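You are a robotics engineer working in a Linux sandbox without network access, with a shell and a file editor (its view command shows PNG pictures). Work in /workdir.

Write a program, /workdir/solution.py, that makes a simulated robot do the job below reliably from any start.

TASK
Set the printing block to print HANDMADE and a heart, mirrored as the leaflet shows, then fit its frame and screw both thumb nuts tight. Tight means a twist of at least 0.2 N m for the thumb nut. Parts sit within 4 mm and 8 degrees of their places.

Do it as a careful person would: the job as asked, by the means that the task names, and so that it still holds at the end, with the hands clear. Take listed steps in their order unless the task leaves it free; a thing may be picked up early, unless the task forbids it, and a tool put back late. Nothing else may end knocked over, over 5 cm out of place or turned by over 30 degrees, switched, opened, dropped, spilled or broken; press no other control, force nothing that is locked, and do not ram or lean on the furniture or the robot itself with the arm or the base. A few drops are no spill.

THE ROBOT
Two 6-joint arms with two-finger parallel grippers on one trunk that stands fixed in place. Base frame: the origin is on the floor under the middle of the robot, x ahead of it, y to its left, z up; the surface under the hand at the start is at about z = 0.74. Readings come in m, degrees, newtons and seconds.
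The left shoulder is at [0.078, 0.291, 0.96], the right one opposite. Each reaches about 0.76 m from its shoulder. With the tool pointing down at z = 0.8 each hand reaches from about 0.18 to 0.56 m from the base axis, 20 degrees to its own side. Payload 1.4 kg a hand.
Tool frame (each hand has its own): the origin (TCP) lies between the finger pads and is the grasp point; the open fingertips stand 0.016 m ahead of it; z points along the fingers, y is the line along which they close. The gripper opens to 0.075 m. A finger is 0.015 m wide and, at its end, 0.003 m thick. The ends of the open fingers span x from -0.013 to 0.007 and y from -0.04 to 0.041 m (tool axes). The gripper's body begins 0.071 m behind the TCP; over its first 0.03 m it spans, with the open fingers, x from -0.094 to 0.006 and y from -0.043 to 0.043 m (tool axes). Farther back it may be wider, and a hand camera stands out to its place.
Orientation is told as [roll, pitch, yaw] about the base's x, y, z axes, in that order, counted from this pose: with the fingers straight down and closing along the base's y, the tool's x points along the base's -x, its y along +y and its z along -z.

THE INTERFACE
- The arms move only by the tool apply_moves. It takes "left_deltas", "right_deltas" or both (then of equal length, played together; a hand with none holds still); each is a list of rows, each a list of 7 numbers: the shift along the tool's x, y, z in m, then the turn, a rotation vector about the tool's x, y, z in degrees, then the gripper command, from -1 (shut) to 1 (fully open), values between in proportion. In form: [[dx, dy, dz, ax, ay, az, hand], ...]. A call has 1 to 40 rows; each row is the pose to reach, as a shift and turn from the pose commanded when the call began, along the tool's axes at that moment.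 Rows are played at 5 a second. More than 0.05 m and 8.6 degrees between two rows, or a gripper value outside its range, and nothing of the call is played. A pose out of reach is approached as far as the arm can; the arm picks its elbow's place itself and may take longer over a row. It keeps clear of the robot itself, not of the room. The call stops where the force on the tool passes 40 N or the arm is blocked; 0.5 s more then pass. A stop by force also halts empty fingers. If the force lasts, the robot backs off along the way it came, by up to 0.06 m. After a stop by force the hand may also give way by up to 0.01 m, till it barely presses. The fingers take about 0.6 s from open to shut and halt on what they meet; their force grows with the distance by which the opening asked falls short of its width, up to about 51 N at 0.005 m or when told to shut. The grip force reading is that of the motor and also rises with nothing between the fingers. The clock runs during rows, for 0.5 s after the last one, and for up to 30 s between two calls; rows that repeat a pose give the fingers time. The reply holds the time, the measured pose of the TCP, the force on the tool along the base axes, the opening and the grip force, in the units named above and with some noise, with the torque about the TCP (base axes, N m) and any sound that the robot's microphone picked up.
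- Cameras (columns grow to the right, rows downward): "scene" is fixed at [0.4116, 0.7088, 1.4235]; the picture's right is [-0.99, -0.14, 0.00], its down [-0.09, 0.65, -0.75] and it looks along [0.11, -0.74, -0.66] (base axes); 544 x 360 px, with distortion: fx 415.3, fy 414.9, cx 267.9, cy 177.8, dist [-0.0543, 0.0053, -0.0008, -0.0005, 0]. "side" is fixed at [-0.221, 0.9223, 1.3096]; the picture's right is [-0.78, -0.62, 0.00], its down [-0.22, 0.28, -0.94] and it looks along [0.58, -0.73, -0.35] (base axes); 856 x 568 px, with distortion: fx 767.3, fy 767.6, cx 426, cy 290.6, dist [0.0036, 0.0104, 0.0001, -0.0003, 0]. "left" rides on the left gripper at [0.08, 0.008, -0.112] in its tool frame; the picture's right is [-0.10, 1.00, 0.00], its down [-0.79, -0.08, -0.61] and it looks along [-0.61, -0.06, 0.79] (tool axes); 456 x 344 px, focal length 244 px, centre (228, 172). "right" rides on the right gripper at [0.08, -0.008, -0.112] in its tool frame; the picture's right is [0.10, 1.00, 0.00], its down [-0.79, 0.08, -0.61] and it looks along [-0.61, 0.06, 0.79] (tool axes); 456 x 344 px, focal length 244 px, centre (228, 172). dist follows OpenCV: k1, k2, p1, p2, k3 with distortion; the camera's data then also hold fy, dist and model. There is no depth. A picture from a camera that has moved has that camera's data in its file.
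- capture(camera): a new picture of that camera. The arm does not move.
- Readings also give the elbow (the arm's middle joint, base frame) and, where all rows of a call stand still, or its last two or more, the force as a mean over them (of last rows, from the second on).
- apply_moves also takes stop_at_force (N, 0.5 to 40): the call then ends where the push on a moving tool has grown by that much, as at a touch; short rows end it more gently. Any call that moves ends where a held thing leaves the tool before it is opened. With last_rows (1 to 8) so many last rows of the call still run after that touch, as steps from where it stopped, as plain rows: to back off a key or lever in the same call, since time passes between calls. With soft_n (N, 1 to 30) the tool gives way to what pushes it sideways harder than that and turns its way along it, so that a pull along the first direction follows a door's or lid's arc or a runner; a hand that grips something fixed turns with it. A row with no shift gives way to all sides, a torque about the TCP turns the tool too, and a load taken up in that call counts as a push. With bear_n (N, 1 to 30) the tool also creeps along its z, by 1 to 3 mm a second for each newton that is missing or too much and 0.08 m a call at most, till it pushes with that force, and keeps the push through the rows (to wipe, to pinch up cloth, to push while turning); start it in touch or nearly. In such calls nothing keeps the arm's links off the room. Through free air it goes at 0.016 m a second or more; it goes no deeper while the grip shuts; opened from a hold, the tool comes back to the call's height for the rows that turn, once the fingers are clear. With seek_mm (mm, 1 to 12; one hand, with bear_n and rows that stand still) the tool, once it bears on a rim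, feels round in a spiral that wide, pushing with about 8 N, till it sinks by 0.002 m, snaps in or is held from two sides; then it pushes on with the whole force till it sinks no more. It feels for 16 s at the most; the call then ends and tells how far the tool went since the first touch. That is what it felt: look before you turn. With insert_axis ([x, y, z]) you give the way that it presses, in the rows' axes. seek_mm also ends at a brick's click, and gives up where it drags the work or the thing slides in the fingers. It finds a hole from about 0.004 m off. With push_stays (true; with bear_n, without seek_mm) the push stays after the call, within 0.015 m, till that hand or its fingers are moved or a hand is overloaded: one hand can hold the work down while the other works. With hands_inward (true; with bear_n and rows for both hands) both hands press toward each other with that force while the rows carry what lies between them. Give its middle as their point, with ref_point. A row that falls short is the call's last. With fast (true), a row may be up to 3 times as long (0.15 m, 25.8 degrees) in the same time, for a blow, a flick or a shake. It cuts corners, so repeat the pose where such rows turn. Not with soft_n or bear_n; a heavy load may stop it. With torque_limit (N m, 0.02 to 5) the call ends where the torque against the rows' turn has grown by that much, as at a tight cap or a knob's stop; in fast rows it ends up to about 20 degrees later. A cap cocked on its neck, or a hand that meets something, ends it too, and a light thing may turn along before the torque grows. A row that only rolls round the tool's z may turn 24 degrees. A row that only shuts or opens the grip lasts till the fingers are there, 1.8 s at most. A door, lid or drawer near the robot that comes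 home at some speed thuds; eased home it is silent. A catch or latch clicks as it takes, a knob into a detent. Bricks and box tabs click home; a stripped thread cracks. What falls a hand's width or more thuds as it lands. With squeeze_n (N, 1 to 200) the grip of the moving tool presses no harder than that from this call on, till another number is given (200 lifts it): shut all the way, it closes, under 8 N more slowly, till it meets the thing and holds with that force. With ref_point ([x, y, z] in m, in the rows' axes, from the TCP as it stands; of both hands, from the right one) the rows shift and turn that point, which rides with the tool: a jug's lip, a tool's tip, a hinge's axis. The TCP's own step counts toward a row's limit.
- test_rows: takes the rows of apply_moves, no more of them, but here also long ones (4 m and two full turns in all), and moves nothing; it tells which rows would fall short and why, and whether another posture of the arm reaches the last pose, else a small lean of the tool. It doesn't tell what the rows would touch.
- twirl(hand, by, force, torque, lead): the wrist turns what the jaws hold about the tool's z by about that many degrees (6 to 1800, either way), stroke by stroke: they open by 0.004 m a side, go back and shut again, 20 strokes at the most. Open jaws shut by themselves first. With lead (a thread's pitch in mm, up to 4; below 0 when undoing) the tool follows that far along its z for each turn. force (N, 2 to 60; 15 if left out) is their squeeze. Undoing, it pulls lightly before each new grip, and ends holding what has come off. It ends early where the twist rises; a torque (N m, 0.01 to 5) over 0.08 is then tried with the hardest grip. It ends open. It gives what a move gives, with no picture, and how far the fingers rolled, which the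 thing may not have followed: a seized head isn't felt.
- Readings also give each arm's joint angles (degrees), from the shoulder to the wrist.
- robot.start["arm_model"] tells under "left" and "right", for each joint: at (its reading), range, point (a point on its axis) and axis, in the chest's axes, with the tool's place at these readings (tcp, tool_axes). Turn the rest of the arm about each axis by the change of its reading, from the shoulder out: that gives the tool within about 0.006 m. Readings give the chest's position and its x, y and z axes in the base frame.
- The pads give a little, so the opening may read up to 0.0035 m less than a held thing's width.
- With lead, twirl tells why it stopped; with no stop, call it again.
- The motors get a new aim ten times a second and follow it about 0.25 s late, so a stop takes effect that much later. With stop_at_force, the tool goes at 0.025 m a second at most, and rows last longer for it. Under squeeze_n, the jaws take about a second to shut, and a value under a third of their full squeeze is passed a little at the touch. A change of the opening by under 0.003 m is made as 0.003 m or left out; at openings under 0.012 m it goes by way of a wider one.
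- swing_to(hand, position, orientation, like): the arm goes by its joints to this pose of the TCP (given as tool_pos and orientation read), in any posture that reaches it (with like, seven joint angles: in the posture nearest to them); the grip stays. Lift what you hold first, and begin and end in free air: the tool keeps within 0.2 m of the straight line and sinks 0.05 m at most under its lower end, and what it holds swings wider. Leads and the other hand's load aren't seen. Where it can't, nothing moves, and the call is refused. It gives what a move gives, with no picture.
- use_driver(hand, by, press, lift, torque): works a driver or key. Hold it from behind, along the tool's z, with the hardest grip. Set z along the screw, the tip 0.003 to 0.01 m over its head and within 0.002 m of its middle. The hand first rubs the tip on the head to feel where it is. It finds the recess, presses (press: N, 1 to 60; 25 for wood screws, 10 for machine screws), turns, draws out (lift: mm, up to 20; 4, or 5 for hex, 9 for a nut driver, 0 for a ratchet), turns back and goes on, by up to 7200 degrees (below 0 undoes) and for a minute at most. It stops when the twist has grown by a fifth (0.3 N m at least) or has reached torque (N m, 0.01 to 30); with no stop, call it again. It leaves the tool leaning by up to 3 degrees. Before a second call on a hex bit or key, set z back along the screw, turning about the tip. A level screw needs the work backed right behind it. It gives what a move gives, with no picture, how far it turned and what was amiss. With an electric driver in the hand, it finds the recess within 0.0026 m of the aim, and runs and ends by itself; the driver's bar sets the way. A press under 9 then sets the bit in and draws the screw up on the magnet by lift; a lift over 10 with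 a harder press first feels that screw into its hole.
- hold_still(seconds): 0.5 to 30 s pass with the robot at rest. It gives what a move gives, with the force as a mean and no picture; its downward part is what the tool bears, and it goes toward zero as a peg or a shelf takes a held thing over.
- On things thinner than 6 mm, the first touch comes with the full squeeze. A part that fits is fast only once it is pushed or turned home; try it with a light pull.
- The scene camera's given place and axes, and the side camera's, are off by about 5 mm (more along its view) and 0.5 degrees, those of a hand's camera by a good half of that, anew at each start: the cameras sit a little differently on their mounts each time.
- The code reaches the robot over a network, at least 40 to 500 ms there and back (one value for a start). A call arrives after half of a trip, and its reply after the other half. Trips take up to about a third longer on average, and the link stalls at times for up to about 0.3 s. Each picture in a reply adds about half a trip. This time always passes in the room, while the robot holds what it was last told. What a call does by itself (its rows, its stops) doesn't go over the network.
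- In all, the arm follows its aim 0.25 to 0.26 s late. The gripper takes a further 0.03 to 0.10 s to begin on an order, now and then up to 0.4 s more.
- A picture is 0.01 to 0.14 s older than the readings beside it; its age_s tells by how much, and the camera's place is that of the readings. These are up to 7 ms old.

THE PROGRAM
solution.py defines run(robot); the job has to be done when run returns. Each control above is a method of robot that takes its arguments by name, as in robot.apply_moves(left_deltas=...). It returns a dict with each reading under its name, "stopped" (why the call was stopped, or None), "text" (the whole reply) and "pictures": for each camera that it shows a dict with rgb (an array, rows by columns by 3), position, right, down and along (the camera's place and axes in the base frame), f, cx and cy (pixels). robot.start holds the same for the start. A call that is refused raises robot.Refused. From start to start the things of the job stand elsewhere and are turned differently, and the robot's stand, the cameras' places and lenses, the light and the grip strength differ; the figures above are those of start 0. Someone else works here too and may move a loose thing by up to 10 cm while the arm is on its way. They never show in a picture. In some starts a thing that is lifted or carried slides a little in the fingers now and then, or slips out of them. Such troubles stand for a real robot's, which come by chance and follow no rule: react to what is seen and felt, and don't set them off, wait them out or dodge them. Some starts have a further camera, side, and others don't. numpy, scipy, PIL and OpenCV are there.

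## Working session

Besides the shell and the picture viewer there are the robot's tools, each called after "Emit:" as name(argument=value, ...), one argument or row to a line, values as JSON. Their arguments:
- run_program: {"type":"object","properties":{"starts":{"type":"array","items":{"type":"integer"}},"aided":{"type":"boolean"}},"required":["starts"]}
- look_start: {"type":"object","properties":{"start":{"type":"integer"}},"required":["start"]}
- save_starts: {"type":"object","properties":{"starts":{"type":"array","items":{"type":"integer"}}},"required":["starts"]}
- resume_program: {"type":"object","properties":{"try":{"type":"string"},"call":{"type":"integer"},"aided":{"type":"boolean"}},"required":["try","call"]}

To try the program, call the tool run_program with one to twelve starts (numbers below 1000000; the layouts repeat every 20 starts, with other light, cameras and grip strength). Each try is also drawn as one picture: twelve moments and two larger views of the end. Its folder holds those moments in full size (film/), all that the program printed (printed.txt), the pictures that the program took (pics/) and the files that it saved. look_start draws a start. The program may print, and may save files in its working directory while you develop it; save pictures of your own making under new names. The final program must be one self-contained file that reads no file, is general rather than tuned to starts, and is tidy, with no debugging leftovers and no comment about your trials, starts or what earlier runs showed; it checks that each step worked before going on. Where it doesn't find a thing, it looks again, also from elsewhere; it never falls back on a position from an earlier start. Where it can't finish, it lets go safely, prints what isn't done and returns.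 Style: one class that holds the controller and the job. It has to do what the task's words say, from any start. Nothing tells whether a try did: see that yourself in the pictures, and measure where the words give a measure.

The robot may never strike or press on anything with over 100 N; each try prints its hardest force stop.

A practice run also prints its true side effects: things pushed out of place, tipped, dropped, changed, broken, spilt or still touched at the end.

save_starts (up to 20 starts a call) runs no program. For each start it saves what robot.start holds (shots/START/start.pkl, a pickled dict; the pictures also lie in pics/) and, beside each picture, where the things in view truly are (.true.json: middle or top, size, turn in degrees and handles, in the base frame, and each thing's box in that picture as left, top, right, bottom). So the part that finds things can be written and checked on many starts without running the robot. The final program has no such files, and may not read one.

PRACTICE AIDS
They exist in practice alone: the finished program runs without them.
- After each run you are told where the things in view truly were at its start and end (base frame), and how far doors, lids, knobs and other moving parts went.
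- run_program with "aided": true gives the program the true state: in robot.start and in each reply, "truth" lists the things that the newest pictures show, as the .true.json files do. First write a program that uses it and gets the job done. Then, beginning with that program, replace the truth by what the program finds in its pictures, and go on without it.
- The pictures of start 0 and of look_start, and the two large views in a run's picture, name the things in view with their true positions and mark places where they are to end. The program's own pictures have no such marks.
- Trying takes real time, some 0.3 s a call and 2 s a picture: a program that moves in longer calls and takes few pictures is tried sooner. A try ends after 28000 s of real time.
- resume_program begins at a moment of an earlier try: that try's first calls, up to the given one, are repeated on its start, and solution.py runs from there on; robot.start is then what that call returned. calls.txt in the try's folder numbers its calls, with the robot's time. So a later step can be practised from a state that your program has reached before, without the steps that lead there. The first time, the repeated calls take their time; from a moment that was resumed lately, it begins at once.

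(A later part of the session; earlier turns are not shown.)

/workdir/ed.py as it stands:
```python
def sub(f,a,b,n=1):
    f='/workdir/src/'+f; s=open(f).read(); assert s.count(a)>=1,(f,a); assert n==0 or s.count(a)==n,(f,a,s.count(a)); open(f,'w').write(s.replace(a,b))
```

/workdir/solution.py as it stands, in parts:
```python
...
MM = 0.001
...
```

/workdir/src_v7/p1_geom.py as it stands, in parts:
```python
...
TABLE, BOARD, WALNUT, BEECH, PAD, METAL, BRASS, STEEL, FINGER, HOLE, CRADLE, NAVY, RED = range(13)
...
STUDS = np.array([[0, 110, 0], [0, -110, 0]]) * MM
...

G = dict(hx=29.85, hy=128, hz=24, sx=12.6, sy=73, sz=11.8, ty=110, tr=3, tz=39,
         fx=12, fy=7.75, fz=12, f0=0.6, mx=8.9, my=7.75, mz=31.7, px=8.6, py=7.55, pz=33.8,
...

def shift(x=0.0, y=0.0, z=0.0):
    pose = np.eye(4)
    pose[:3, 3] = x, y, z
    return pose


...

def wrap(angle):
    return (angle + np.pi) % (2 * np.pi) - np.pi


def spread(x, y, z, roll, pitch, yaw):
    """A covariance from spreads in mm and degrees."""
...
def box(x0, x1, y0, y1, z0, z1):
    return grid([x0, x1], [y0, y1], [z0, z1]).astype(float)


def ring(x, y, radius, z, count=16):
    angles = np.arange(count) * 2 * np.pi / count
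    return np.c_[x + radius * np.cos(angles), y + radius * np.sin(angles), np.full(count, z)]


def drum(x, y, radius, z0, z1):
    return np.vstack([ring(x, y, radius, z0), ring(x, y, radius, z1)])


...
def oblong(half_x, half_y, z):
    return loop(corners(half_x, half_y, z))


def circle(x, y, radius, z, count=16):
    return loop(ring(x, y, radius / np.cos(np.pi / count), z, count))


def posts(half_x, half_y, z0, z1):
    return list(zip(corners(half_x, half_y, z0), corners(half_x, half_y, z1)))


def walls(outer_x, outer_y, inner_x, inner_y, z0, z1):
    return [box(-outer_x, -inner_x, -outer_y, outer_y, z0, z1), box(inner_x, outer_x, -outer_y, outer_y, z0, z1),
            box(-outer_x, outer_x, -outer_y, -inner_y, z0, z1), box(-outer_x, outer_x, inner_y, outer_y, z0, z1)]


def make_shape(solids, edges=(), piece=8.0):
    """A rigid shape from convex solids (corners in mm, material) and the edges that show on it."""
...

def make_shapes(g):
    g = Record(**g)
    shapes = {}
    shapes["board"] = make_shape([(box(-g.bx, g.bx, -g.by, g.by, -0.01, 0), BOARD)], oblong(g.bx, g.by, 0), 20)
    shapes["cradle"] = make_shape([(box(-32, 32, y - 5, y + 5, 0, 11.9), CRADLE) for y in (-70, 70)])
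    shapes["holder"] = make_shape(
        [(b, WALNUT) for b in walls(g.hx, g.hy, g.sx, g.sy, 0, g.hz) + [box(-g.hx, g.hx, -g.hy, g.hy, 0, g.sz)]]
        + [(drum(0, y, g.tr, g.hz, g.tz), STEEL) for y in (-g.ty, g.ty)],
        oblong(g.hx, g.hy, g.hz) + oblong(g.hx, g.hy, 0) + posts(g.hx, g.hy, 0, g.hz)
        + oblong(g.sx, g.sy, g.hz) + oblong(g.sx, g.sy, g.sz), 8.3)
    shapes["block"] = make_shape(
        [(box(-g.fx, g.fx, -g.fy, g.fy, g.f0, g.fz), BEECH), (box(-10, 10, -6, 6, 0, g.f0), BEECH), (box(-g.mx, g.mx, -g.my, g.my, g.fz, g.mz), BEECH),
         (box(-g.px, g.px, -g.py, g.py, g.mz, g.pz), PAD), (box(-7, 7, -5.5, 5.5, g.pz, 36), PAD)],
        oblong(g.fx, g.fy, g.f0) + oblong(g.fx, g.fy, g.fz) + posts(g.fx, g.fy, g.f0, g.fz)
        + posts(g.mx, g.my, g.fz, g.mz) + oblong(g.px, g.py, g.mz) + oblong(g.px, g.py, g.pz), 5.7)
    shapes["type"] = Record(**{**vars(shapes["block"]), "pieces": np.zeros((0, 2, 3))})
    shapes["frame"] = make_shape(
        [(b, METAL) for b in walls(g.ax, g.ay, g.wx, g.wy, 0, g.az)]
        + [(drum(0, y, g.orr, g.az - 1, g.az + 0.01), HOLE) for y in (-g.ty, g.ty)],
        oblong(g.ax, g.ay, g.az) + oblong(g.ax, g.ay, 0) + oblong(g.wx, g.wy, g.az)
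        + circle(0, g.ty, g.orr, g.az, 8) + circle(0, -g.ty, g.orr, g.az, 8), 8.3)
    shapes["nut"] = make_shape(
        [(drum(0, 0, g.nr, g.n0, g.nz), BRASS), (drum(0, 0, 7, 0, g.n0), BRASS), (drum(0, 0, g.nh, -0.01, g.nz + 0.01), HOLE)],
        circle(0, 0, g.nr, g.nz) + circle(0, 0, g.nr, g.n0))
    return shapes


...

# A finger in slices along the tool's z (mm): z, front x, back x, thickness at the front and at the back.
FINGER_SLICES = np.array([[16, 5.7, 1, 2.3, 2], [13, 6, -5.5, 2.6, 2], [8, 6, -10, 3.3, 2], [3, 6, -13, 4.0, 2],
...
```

```bash
cd /workdir && cat build.py && python3 - <<'E'
from ed import sub
import re
s=open('src/p1_geom.py').read()
a=s.index('G = dict('); b=s.index('def shift(')
s=s[:a].rstrip()+'\n\n\n'+s[b:]
a=s.index('def make_shapes(g):'); b=s.index('# A finger in slices')
s=s[:a]+'''def make_shapes():
    """The parts of the kit (mm). A block that stands in the slot has the shape "type", which shows no edges."""
    board, holder, slot, frame, window = (148.8, 319.2), (29.85, 128), (12.6, 73), (21.85, 126), (9.8, 73.6)
    foot, shank, pad, ends = (12, 7.75), (8.9, 7.75), (8.6, 7.55), STUDS[:, 1] / MM
    block = [(slab(*foot, 0.6, 12), BEECH), (slab(10, 6, 0, 0.6), BEECH), (slab(*shank, 12, 31.7), BEECH),
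             (slab(*pad, 31.7, 33.8), PAD), (slab(7, 5.5, 33.8, 36), PAD)]
    return {
        "board": make_shape([(slab(*board, -0.01, 0), BOARD)], oblong(*board, 0), 20),
        "cradle": make_shape([(box(-32, 32, y - 5, y + 5, 0, 11.9), CRADLE) for y in (-70, 70)]),
        "holder": make_shape(
            [(solid, WALNUT) for solid in walls(*holder, *slot, 0, 24) + [slab(*holder, 0, 11.8)]]
            + [(drum(0, y, 3, 24, 39), STEEL) for y in ends],
            oblong(*holder, 24) + oblong(*holder, 0) + posts(*holder, 0, 24) + oblong(*slot, 24) + oblong(*slot, 11.8), 8.3),
        "block": make_shape(block, oblong(*foot, 0.6) + oblong(*foot, 12) + posts(*foot, 0.6, 12)
                            + posts(*shank, 12, 31.7) + oblong(*pad, 31.7) + oblong(*pad, 33.8), 5.7),
        "type": make_shape(block),
        "frame": make_shape(
            [(solid, METAL) for solid in walls(*frame, *window, 0, 5.6)] + [(drum(0, y, 3.6, 4.6, 5.61), HOLE) for y in ends],
            oblong(*frame, 5.6) + oblong(*frame, 0) + oblong(*window, 5.6)
            + [edge for y in ends for edge in circle(0, y, 3.6, 5.6, 8)], 8.3),
        "nut": make_shape([(drum(0, 0, 12.5, 4, 11.8), BRASS), (drum(0, 0, 7, 0, 4), BRASS), (drum(0, 0, 3.4, -0.01, 11.81), HOLE)],
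                          circle(0, 0, 12.5, 11.8) + circle(0, 0, 12.5, 4))}


SHAPES = make_shapes()

'''+s[b:]
s=s.replace('''def ring(x, y''','''def slab(half_x, half_y, z0, z1):
    return box(-half_x, half_x, -half_y, half_y, z0, z1)


def ring(x, y''')
s=re.sub(r'\n{4,}','\n\n\n',s)
open('src/p1_geom.py','w').write(s)
E
cp solution.py tmp/old_dev.py; python3 build.py; python3 - <<'E'
import numpy as np,ast,collections
A={};B={}
exec(open('/workdir/tmp/old_dev.py').read(),A); exec(open('/workdir/solution.py').read(),B)
for k in A['SHAPES']:
    a,b=A['SHAPES'][k],B['SHAPES'][k]
    print(k,a.pieces.shape==b.pieces.shape and np.allclose(a.pieces,b.pieces),np.allclose(np.sort(a.corners,0),np.sort(b.corners,0)),len(a.parts)==len(b.parts))
src=open('/workdir/solution.py').read(); t=ast.parse(src)
use=collections.Counter([n.id for n in ast.walk(t) if isinstance(n,ast.Name) and isinstance(n.ctx,ast.Load)]+[n.attr for n in ast.walk(t) if isinstance(n,ast.Attribute) and isinstance(n.ctx,ast.Load)])
defs=[n.name for n in ast.walk(t) if isinstance(n,(ast.FunctionDef,ast.ClassDef))]+[n.id for n in ast.walk(t) if isinstance(n,ast.Name) and isinstance(n.ctx,ast.Store)]+[n.attr for n in ast.walk(t) if isinstance(n,ast.Attribute) and isinstance(n.ctx,ast.Store)]+[a.asname or a.name for n in ast.walk(t) if isinstance(n,(ast.Import,ast.ImportFrom)) for a in n.names]
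print('unused',sorted({d for d in defs if not use[d]}))
for f in ast.walk(t):
    if isinstance(f,ast.FunctionDef):
        L={n.id for n in ast.walk(f) if isinstance(n,ast.Name) and isinstance(n.ctx,ast.Load)}
        u={n.id for n in ast.walk(f) if isinstance(n,ast.Name) and isinstance(n.ctx,ast.Store)}|{a.arg for a in f.args.args}
        u-=L|{'_','self'}
        if u: print(f.name,u)
L=src.split('\n'); print(len(L),collections.Counter(len(l)//10*10 for l in L if len(l)>=120))
for i,l in enumerate(L):
    if len(l)>132: print(i+1,len(l),l)
E
```

```text
"""build.py [extra files]: joins src/p*.py into solution.py (one class); extra files are appended as they are."""
import sys,glob,re
out=''; first=True
for f in sorted(glob.glob('/workdir/src/p*.py')):
    s=open(f).read()
    m=re.match(r'class \w+:\n',s)
    if m:
        s=s[m.end():]
        if first: s='class PrintingBlockSetter:\n    """Holds the map of the kit, the two arms and the job."""\n\n'+s; first=False
    out+=s
for f in sys.argv[1:]: out+='\n\n'+open(f).read()
open('/workdir/solution.py','w').write(out.rstrip()+'\n')
board True True True
cradle True True True
holder True True True
block True True True
type True True True
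frame True True True
nut True True True
unused ['_', '__init__', 'wrap']
stray_blobs {'count'}
1802 Counter({120: 59, 130: 34, 140: 12, 150: 1})
233 143     solids = [(box(*sides), FINGER) for sides in ((-94, 8, -64, 64, -107, -57), (88, 108, -18, 18, -135, -112), (-85, 0, -45, 45, -220, -107))]
236 135         slices = [(np.array([[front, 0, z], [front, thick, z], [back, thin, z], [back, 0, z]]) + [0, opening_mm / 2, 0]) * [1, side, 1]
291 138         add("block", hand_pose((0, 0, 28), heading, lean, 0, (-1.5, 0, 8 + back)), 18 if heading % 180 else 15.6, 0.1 + back / 20, np.inf)
295 135     for heading, lean, tilt, depth, aside in product((90, -90), (-40, -25, -5, 15), range(-16, 17, 2), (0, 2, 3.5, 5, 7), (0, 20, 40)):
359 140         return Record(rgb=rgb, f=f, middle=middle, carrier=carrier, mount=mount, size=np.array(rgb.shape[1::-1]), scores=None, fitted=False)
392 142                     near = np.flatnonzero((rays[:, 0] >= low[0]) & (rays[:, 0] <= high[0]) & (rays[:, 1] >= low[1]) & (rays[:, 1] <= high[1]))
428 138         return Record(owner=owner[keep], axis=np.abs(own[:, 1] - own[:, 0]).argmax(1)[keep], point=own.mean(1)[keep], middle=middle[keep],
452 147         rise = np.einsum("nmc,nc->nm", gaussian_filter1d(light, 1.2, axis=1, order=1), step / (np.linalg.norm(step, axis=1, keepdims=True) + 1e-6))
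587 135         mask &= cv2.resize(cv2.dilate(known.astype(np.uint8), np.ones((3, 3))), tuple(view.size), interpolation=cv2.INTER_NEAREST) == 0
588 142         count, _, stats, middles = cv2.connectedComponentsWithStats(cv2.morphologyEx(mask.astype(np.uint8), cv2.MORPH_CLOSE, np.ones((3, 3))))
592 135         keep = (np.abs(on_board[:, 1]) < 0.45) & (on_board[:, 0] > -0.28) & (on_board[:, 0] < 0.16) & (area > 0.08) & (stats[:, 4] > 8)
606 151         patches = np.array([cv2.remap(np.ascontiguousarray(plane, np.float32), window, None, cv2.INTER_LINEAR) for plane in scores.transpose(2, 0, 1)])
627 141         return shift(*(self.ground_point(view, centre + slid, height) - self.ground_point(view, centre, height))) @ pose, peak / max(area, 1)
648 136                 pose, merit = self.match(view, bodies, kind, [self.resting_pose(kind, rest, yaw, point, height) for yaw in yaws], reach)
664 146         if (eye[2] < 0.45 * np.linalg.norm(eye) or view.f * eye[2] / (eye @ eye) < 0.55 / MM or pixels.min() < 0 or np.any(pixels > view.size - 1)
670 137                 _, merit, _, spot = cv2.minMaxLoc(cv2.matchTemplate(ink, glyph_image(letter)[::way, ::way].copy(), cv2.TM_CCOEFF_NORMED))
841 136             self.send(arm, [step_to(np.eye(4), inverse(origin) @ pose) for pose in self.forward(arm, np.array(commands))[0]], **options)
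908 137                 if (self.of_kind(kind, lost=True) or search and kind in ("block", "nut")) and (kind == "holder" or not self.holder.lost):
995 140         others = [other for other in self.scene() if not self.rides_on(other, body) and (other.kind == "hand" or self.in_view(view, other))]
1098 137         beside = np.any(np.abs(apply(inverse(self.board.pose), points)[..., :2]) > self.board.shape.corners.max(0)[:2] + 3 * MM, axis=-1)
1106 138             heights += {"block": [SLOT_FLOOR, HOLDER_TOP], "frame": [HOLDER_TOP, STUD_TOP, PAD_TOP], "nut": [FRAME_TOP, THREAD_TOP]}[kind]
1116 144             pose, merit = self.locate(view, self.scene(), kind, pixel, RESTS[kind] if lost else UPRIGHT, self.likely_heights(view, kind, pixel))
1131 134             body.pose, body.parent = shift(0, np.sign(offsets[:, 1].mean()) * STUDS[0, 1], max(offsets[0, 2], FRAME_TOP)), self.holder
1143 134                 merit, _, upside_down, offset = (self.match_letters(view, block, [block.letter], 5) or [(None, None, False, None)])[0]
1174 136         return np.min([(local @ part.planes[:, :3].T + part.planes[:, 3]).max(2).min(1) for part in other.hand.shape.parts[:3]], axis=0)
1386 134         """Looks at a point from about this far above it, with the empty hand and posture that suit best. Returns the view, if any."""
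1443 141         places = {block: apply(inverse(self.holder.pose) @ self.place_of(block), block.shape.middle) / MM for block in self.of_kind("block")}
1473 134             return self.holder.pose @ mouth @ shift(x * MM, (y + along) * MM, z * MM) @ turn(0, -pitch * DEG, 0) @ inverse(block.pose)
1481 133             self.glide(arm, tool(3, 0, 6, 15), tool(3, 0, -0.3, 15), tool(-4, 0, -1.2, 15), tool(-4, 0, -3.2, 9), tool(-3, 0, -8, 4),
1562 135         poses = np.array([hand_pose((0, 90 * arm.side, FRAME_TOP / MM), heading, -20, 0, FINGERTIP) for heading in range(-60, 61, 30)])
1627 135         return max((nut for nut in self.of_kind("nut") if nut.parent is None), key=lambda nut: nut.pose[1, 3] * arm.side, default=None)
1738 145         steps += [(f"set the {arm.name} nut on its stud", self.nut_on(arm) or self.twists[arm.name] > SURELY_TIGHT, partial(self.start_nut, arm))
1740 141         steps += [(f"screw the {arm.name} nut tight", self.twists[arm.name] > SURELY_TIGHT, partial(self.tighten, arm)) for arm in self.arms]
```

```bash
cd /workdir && python3 - <<'E'
from ed import sub
sub('p1_geom.py','''def wrap(angle):
    return (angle + np.pi) % (2 * np.pi) - np.pi


''','')
sub('p3_search.py','''        count, _, stats, middles = cv2.connectedComponentsWithStats(cv2.morphologyEx(mask.astype(np.uint8), cv2.MORPH_CLOSE, np.ones((3, 3))))
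''','''        mask = cv2.morphologyEx(mask.astype(np.uint8), cv2.MORPH_CLOSE, np.ones((3, 3)))
        _, _, stats, middles = cv2.connectedComponentsWithStats(mask)
''')
E
for f in src/p*.py; do awk -v f=$(basename $f) 'length($0)>120 {print f":"NR":"$0}' $f; done
```

```text
p1_geom.py:9:CRADLE_TOP, SLOT_FLOOR, HOLDER_TOP, FRAME_TOP, THREAD_TOP, STUD_TOP, PAD_TOP = np.array([12, 12, 24, 30, 36, 39, 46]) * MM
p1_geom.py:23:          "heart": [[(0, -5.2), (-5.2, 1.6), (-4.6, 4), (-2.6, 4.7), (0, 3.6), (2.6, 4.7), (4.6, 4), (5.2, 1.6), (0, -5.2)]]}
p1_geom.py:187:            oblong(*holder, 24) + oblong(*holder, 0) + posts(*holder, 0, 24) + oblong(*slot, 24) + oblong(*slot, 11.8), 8.3),
p1_geom.py:192:            [(solid, METAL) for solid in walls(*frame, *window, 0, 5.6)] + [(drum(0, y, 3.6, 4.6, 5.61), HOLE) for y in ends],
p1_geom.py:195:        "nut": make_shape([(drum(0, 0, 12.5, 4, 11.8), BRASS), (drum(0, 0, 7, 0, 4), BRASS), (drum(0, 0, 3.4, -0.01, 11.81), HOLE)],
p1_geom.py:203:                          [-9, 6, -24.5, 6.2, 3], [-20.5, 6, -35, 9.6, 5], [-49.6, 6, -62, 21.7, 16], [-69, 6, -80, 25, 22]])
p1_geom.py:209:    solids = [(box(*sides), FINGER) for sides in ((-94, 8, -64, 64, -107, -57), (88, 108, -18, 18, -135, -112), (-85, 0, -45, 45, -220, -107))]
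p1_geom.py:212:        slices = [(np.array([[front, 0, z], [front, thick, z], [back, thin, z], [back, 0, z]]) + [0, opening_mm / 2, 0]) * [1, side, 1]
p1_geom.py:260:    """For each kind of part the ways to hold it. Those with a finite fitting cost for an arm serve to put it in its place."""
p1_geom.py:267:        add("block", hand_pose((0, 0, 28), heading, lean, 0, (-1.5, 0, 8 + back)), 18 if heading % 180 else 15.6, 0.1 + back / 20, np.inf)
p1_geom.py:271:    for heading, lean, tilt, depth, aside in product((90, -90), (-40, -25, -5, 15), range(-16, 17, 2), (0, 2, 3.5, 5, 7), (0, 20, 40)):
p1_geom.py:273:        point = np.array([0, -aside * np.sign(heading), 2.8]) + low * np.array([np.sin(tilt * DEG), 0, -np.cos(tilt * DEG)])
p1_geom.py:276:            add("frame", pose if depth else above_floor(pose, 58, 1 * MM), 44, abs(tilt) / 15 + (7 - depth) / 5 + aside / 50,
p1_geom.py:280:        add("nut", above_floor(pose, 25, 2.5 * MM) if abs(lean) < 35 else pose, 24.5, 0.0, 0.0 if lean in (0, -15, -30) else np.inf)
p1_geom.py:289:SLIDES = {"block": spread(4, 0.5, 4, 1, 8, 1), "frame": spread(3, 0.5, 3, 0.5, 3, 0.5), "nut": spread(2.5, 0.5, 1.5, 0.5, 0.5, 0)}
p2_vision.py:34:        return Record(rgb=rgb, f=f, middle=middle, carrier=carrier, mount=mount, size=np.array(rgb.shape[1::-1]), scores=None, fitted=False)
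p2_vision.py:67:                    near = np.flatnonzero((rays[:, 0] >= low[0]) & (rays[:, 0] <= high[0]) & (rays[:, 1] >= low[1]) & (rays[:, 1] <= high[1]))
p2_vision.py:77:                index[rows], face[rows], material[rows], depth[rows] = number, part.faces[which[hit]], part.material, entry[hit]
p2_vision.py:95:        keep = np.all(name[..., :2] == name[:, :1, :1], axis=(1, 2)) & np.all(name[..., 2:] == name[:, :1, 2:3], axis=(1, 2))
p2_vision.py:103:        return Record(owner=owner[keep], axis=np.abs(own[:, 1] - own[:, 0]).argmax(1)[keep], point=own.mean(1)[keep], middle=middle[keep],
p2_vision.py:122:        best = np.argmax(np.where(peak, score * np.exp(-0.7 * (across / radius) ** 2), -1), axis=1).clip(6, len(across) - 7)
p2_vision.py:127:        rise = np.einsum("nmc,nc->nm", gaussian_filter1d(light, 1.2, axis=1, order=1), step / (np.linalg.norm(step, axis=1, keepdims=True) + 1e-6))
p2_vision.py:132:        edges.offset = across[top] + 0.25 * np.clip((before - after) / np.minimum(before - 2 * at + after, -1e-6), -1, 1)
p2_vision.py:133:        edges.found = (strength > np.where(plain, 0.02, 0.12 * contrast)) & (at >= np.maximum(before, after)) & (height > 8)
p3_search.py:14:            distance = np.stack([np.sum(np.square((looks - look) / LOOK_WIDTHS), -1) for look in LOOKS.astype(np.float32)], -1)
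p3_search.py:16:            view.scores = np.stack([scores[..., [k] + ALSO_SHOWS.get(k, [])].max(-1) for k in range(len(LOOKS))], -1) * 2 - 1
p3_search.py:17:            view.free = cv2.resize((material != FINGER).astype(np.uint8), tuple(view.size), interpolation=cv2.INTER_NEAREST)
p3_search.py:29:                    cv2.circle(view.free, tuple(map(int, self.project(view, point))), int(view.f * 0.05 / point[2]), 0, -1)
p3_search.py:40:        material = self.cast(view, [b for b in bodies if b.kind != "hand" and not self.rides_on(b, view.carrier)], pixels)[2]
p3_search.py:76:        return Record(**{**vars(SHAPES[kind]), "parts": SHAPES[kind].parts + (make_shape(solids).parts if solids else [])})
p3_search.py:85:        mask &= cv2.resize(cv2.dilate(known.astype(np.uint8), np.ones((3, 3))), tuple(view.size), interpolation=cv2.INTER_NEAREST) == 0
p3_search.py:91:        keep = (np.abs(on_board[:, 1]) < 0.45) & (on_board[:, 0] > -0.28) & (on_board[:, 0] < 0.16) & (area > 0.08) & (stats[:, 4] > 8)
p3_search.py:105:        patches = np.array([cv2.remap(np.ascontiguousarray(plane, np.float32), window, None, cv2.INTER_LINEAR) for plane in scores.transpose(2, 0, 1)])
p3_search.py:126:        return shift(*(self.ground_point(view, centre + slid, height) - self.ground_point(view, centre, height))) @ pose, peak / max(area, 1)
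p3_search.py:147:                pose, merit = self.match(view, bodies, kind, [self.resting_pose(kind, rest, yaw, point, height) for yaw in yaws], reach)
p3_search.py:163:        if (eye[2] < 0.45 * np.linalg.norm(eye) or view.f * eye[2] / (eye @ eye) < 0.55 / MM or pixels.min() < 0 or np.any(pixels > view.size - 1)
p3_search.py:169:                _, merit, _, spot = cv2.minMaxLoc(cv2.matchTemplate(ink, glyph_image(letter)[::way, ::way].copy(), cv2.TM_CCOEFF_NORMED))
p4_arms.py:32:        drop = ((wrist - points[0]) @ (1j * radial + [0, 0, 1]) - flat[3]) / np.exp(1j * np.arctan2(-axes[4, 2], axes[4] @ radial))
p4_arms.py:96:        return moved(np.eye(4), arm.errors[BASE]), moved(np.eye(4), arm.errors[MOUNT] + nearness * arm.errors[PLAY]), nearness
p4_arms.py:117:        arm.error_covariance = arm.error_covariance * np.outer(keep, keep) + np.diag((1 - keep ** 2 + 1e-4) * ERROR_SPREADS ** 2)
p4_arms.py:146:        rows = [[*map(float, step[:3]), *map(float, step[3:] / DEG), float(2 * arm.grip / FULL_OPENING - 1)] for step in steps]
p4_arms.py:169:            self.send(arm, [step_to(np.eye(4), inverse(origin) @ pose) for pose in self.forward(arm, np.array(commands))[0]], **options)
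p4_arms.py:200:        return self.play(arm, [arm.aim - [0, share * height / 0.5, 0, 0, 0, 0] for share in eased(int(height / (8 * MM)) + 2)])
p5_look.py:5:        return [body for body in self.bodies if not any(link.lost for link in self.chain(body))] + [arm.hand for arm in self.arms]
p5_look.py:32:                if (self.of_kind(kind, lost=True) or search and kind in ("block", "nut")) and (kind == "holder" or not self.holder.lost):
p5_look.py:81:        """Notes how many edge pieces of a body show and what share of them agrees; no one direction outweighs the others."""
p5_look.py:119:        others = [other for other in self.scene() if not self.rides_on(other, body) and (other.kind == "hand" or self.in_view(view, other))]
p5_look.py:122:        pixels = grid(*[np.arange(int(a), int(b) + 1, max(1, int(np.sqrt(np.prod(high - low)) / 70))) for a, b in zip(low, high)])
p5_look.py:137:        ways = [way for way in np.eye(6) if np.linalg.norm(way @ axes * np.repeat([1, body.shape.radius], 3)) > 1.5 * MM]
p5_look.py:155:                        or body.kind == "frame" and np.abs(apply(body.pose, STUDS) - apply(before["pose"], STUDS)).max() < 2 * MM):
p5_look.py:158:                if body.parent is None or body.kind == "nut" and np.linalg.norm(self.in_camera(view, body)[:3, 3]) < 0.19:
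p5_look.py:162:        """Searches for a thing near its place in the map, and marks a loose one as lost if it should show but doesn't."""
p5_look.py:177:        """Takes a lost thing back into the map if the picture shows it in its seat, or the holder near its last place."""
p5_look.py:182:            vars(body).update(pose=place, parent=None if body is self.holder else self.holder, lost=False, shown=0, agreement=0.0)
p5_look.py:222:        beside = np.any(np.abs(apply(inverse(self.board.pose), points)[..., :2]) > self.board.shape.corners.max(0)[:2] + 3 * MM, axis=-1)
p5_look.py:230:            heights += {"block": [SLOT_FLOOR, HOLDER_TOP], "frame": [HOLDER_TOP, STUD_TOP, PAD_TOP], "nut": [FRAME_TOP, THREAD_TOP]}[kind]
p5_look.py:238:            if self.cast(view, [b for b in self.scene() if b.kind == kind], pixel[None])[0][0] >= 0 or large and not lost:
p5_look.py:240:            pose, merit = self.locate(view, self.scene(), kind, pixel, RESTS[kind] if lost else UPRIGHT, self.likely_heights(view, kind, pixel))
p5_look.py:243:            body = self.make_body(kind, pose @ turn(0, 0, np.pi * (large and pose[0, 0] < 0)), shape=self.sought_shape(kind))
p5_look.py:255:            body.pose, body.parent = shift(0, np.sign(offsets[:, 1].mean()) * STUDS[0, 1], max(offsets[0, 2], FRAME_TOP)), self.holder
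p5_look.py:256:        body.shape, body.covariance = SHAPES[body.kind], 50 * self.unrest(body) + (0 if body.parent else body.covariance)
p5_look.py:267:                merit, _, upside_down, offset = (self.match_letters(view, block, [block.letter], 5) or [(None, None, False, None)])[0]
p6_plan.py:22:        return np.min([(local @ part.planes[:, :3].T + part.planes[:, 3]).max(2).min(1) for part in other.hand.shape.parts[:3]], axis=0)
p6_plan.py:54:        lengths = np.max([np.linalg.norm(steps[:, :3], axis=1) / (28 * MM), np.linalg.norm(steps[:, 3:], axis=1) / (6 * DEG),
p6_plan.py:84:        costs = self.strain(arm, tools) + [np.linalg.norm(step_to(arm.hand.pose, tool) * [3, 3, 3, 1, 1, 1]) for tool in tools]
p6_plan.py:85:        costs += 3 * (self.gaps(tools, skin(hand_shape(round(arm.opening / MM) + 14)), arm.held) < 0) + 2 * (spots[:, 2, 3] < MM)
p6_plan.py:106:            costs[0] += [0.2 * body.tried.count(grip) + (0 if direct or np.isinf(grip.fitting).all() else np.inf) for grip in grips]
p6_plan.py:112:                    return self.arms[action // len(grips)], grips[action % len(grips)], None if final[end] else states[end]
p6_plan.py:115:                    points = np.vstack([skin(hand_shape(round((grip.width + 2 * room) / MM))) for room in (0, FINGER_ROOM)])
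p7_hand.py:5:        body.pose, body.parent, body.covariance = inverse(self.place_of(parent)) @ self.place_of(body), parent, covariance
p7_hand.py:21:        """Looks, and makes sure that the picture shows these things where the map has them; if not, they count as lost."""
p7_hand.py:69:        self.glide(arm, raised(tool, max(0, -apply(tool, arm.hand.shape.corners)[:, 2].min()) - 0.7 * MM), pace=8 * MM, free=False)
p8_job.py:14:        costs = self.strain(arm, poses, 0.01) + 2 * poses[:, 2, :3] @ (-0.33, 0, 0.94) + 0.1 * poses[:, 0, 0] + 0.3 * arm.parked
p8_job.py:21:        """Looks at a point from about this far above it, with the empty hand and posture that suit best. Returns the view, if any."""
p8_job.py:57:        """Travels to the pose goal() near the holder and looks at this thing there; again if the goal has moved meanwhile."""
p8_job.py:73:        return next((block for block in self.of_kind("block") if block.parent is self.holder and block.letter == TYPE[number]
p8_job.py:78:        places = {block: apply(inverse(self.holder.pose) @ self.place_of(block), block.shape.middle) / MM for block in self.of_kind("block")}
p8_job.py:80:        return max((block for block, (x, y, _) in places.items() if abs(x) < 32 and PLACES[number][1, 3] / MM - 8 < y < 128
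p8_job.py:106:            """The tool's pose with the block this far from the slot's mouth (mm), its near edge dipped by pitch (degrees)."""
p8_job.py:108:            return self.holder.pose @ mouth @ shift(x * MM, (y + along) * MM, z * MM) @ turn(0, -pitch * DEG, 0) @ inverse(block.pose)
p8_job.py:116:            self.glide(arm, tool(3, 0, 6, 15), tool(3, 0, -0.3, 15), tool(-4, 0, -1.2, 15), tool(-4, 0, -3.2, 9), tool(-3, 0, -8, 4),
p8_job.py:136:        row = sorted((block for block in self.of_kind("block") if block.parent is self.holder), key=lambda block: block.pose[1, 3])
p8_job.py:140:                outer.pose = shift(0, side * max(side * outer.pose[1, 3], side * inner.pose[1, 3] + BLOCK_WIDTH), SLOT_FLOOR)
p8_job.py:197:        poses = np.array([hand_pose((0, 90 * arm.side, FRAME_TOP / MM), heading, -20, 0, FINGERTIP) for heading in range(-60, 61, 30)])
p8_job.py:202:        height = step_to(self.holder.pose @ pose, arm.hand.pose)[2] + GIVE_PER_NEWTON * self.reply[arm.name + "_contact_force"][2]
p8_job.py:210:        row = shift(-0.3 * MM, np.mean([block.pose[1, 3] for block in self.of_kind("block") if block.parent is self.holder]))
p8_job.py:259:        return next((nut for nut in self.of_kind("nut") if nut.parent is self.holder and nut.pose[1, 3] * arm.side > 0), None)
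p8_job.py:262:        return max((nut for nut in self.of_kind("nut") if nut.parent is None), key=lambda nut: nut.pose[1, 3] * arm.side, default=None)
p8_job.py:282:            seen, wanted = apply(inverse(arm.hand.pose @ arm.mount), [self.place_of(nut)[:3, 3], self.stud(arm, THREAD_TOP)[:3, 3]])
p8_job.py:292:        """The tool's first and last pose, seen from the stud, in the longest clockwise stroke that the arm has room for."""
p8_job.py:293:        poses = np.array([[hand_pose((0, 0, 50.5), heading, lean) for heading in range(180, -180, -10)] for lean in (0, -10, -20)])
p8_job.py:345:        """Turns the nut on in small steps until it is well tight. Returns the largest twist beyond the wrist's own friction."""
p8_job.py:369:        steps += [(f"set the {letter} in place {number + 1}", framed or self.block_in(number), partial(self.set_block, number))
p8_job.py:373:        steps += [(f"set the {arm.name} nut on its stud", self.nut_on(arm) or self.twists[arm.name] > SURELY_TIGHT, partial(self.start_nut, arm))
p8_job.py:375:        steps += [(f"screw the {arm.name} nut tight", self.twists[arm.name] > SURELY_TIGHT, partial(self.tighten, arm)) for arm in self.arms]
```

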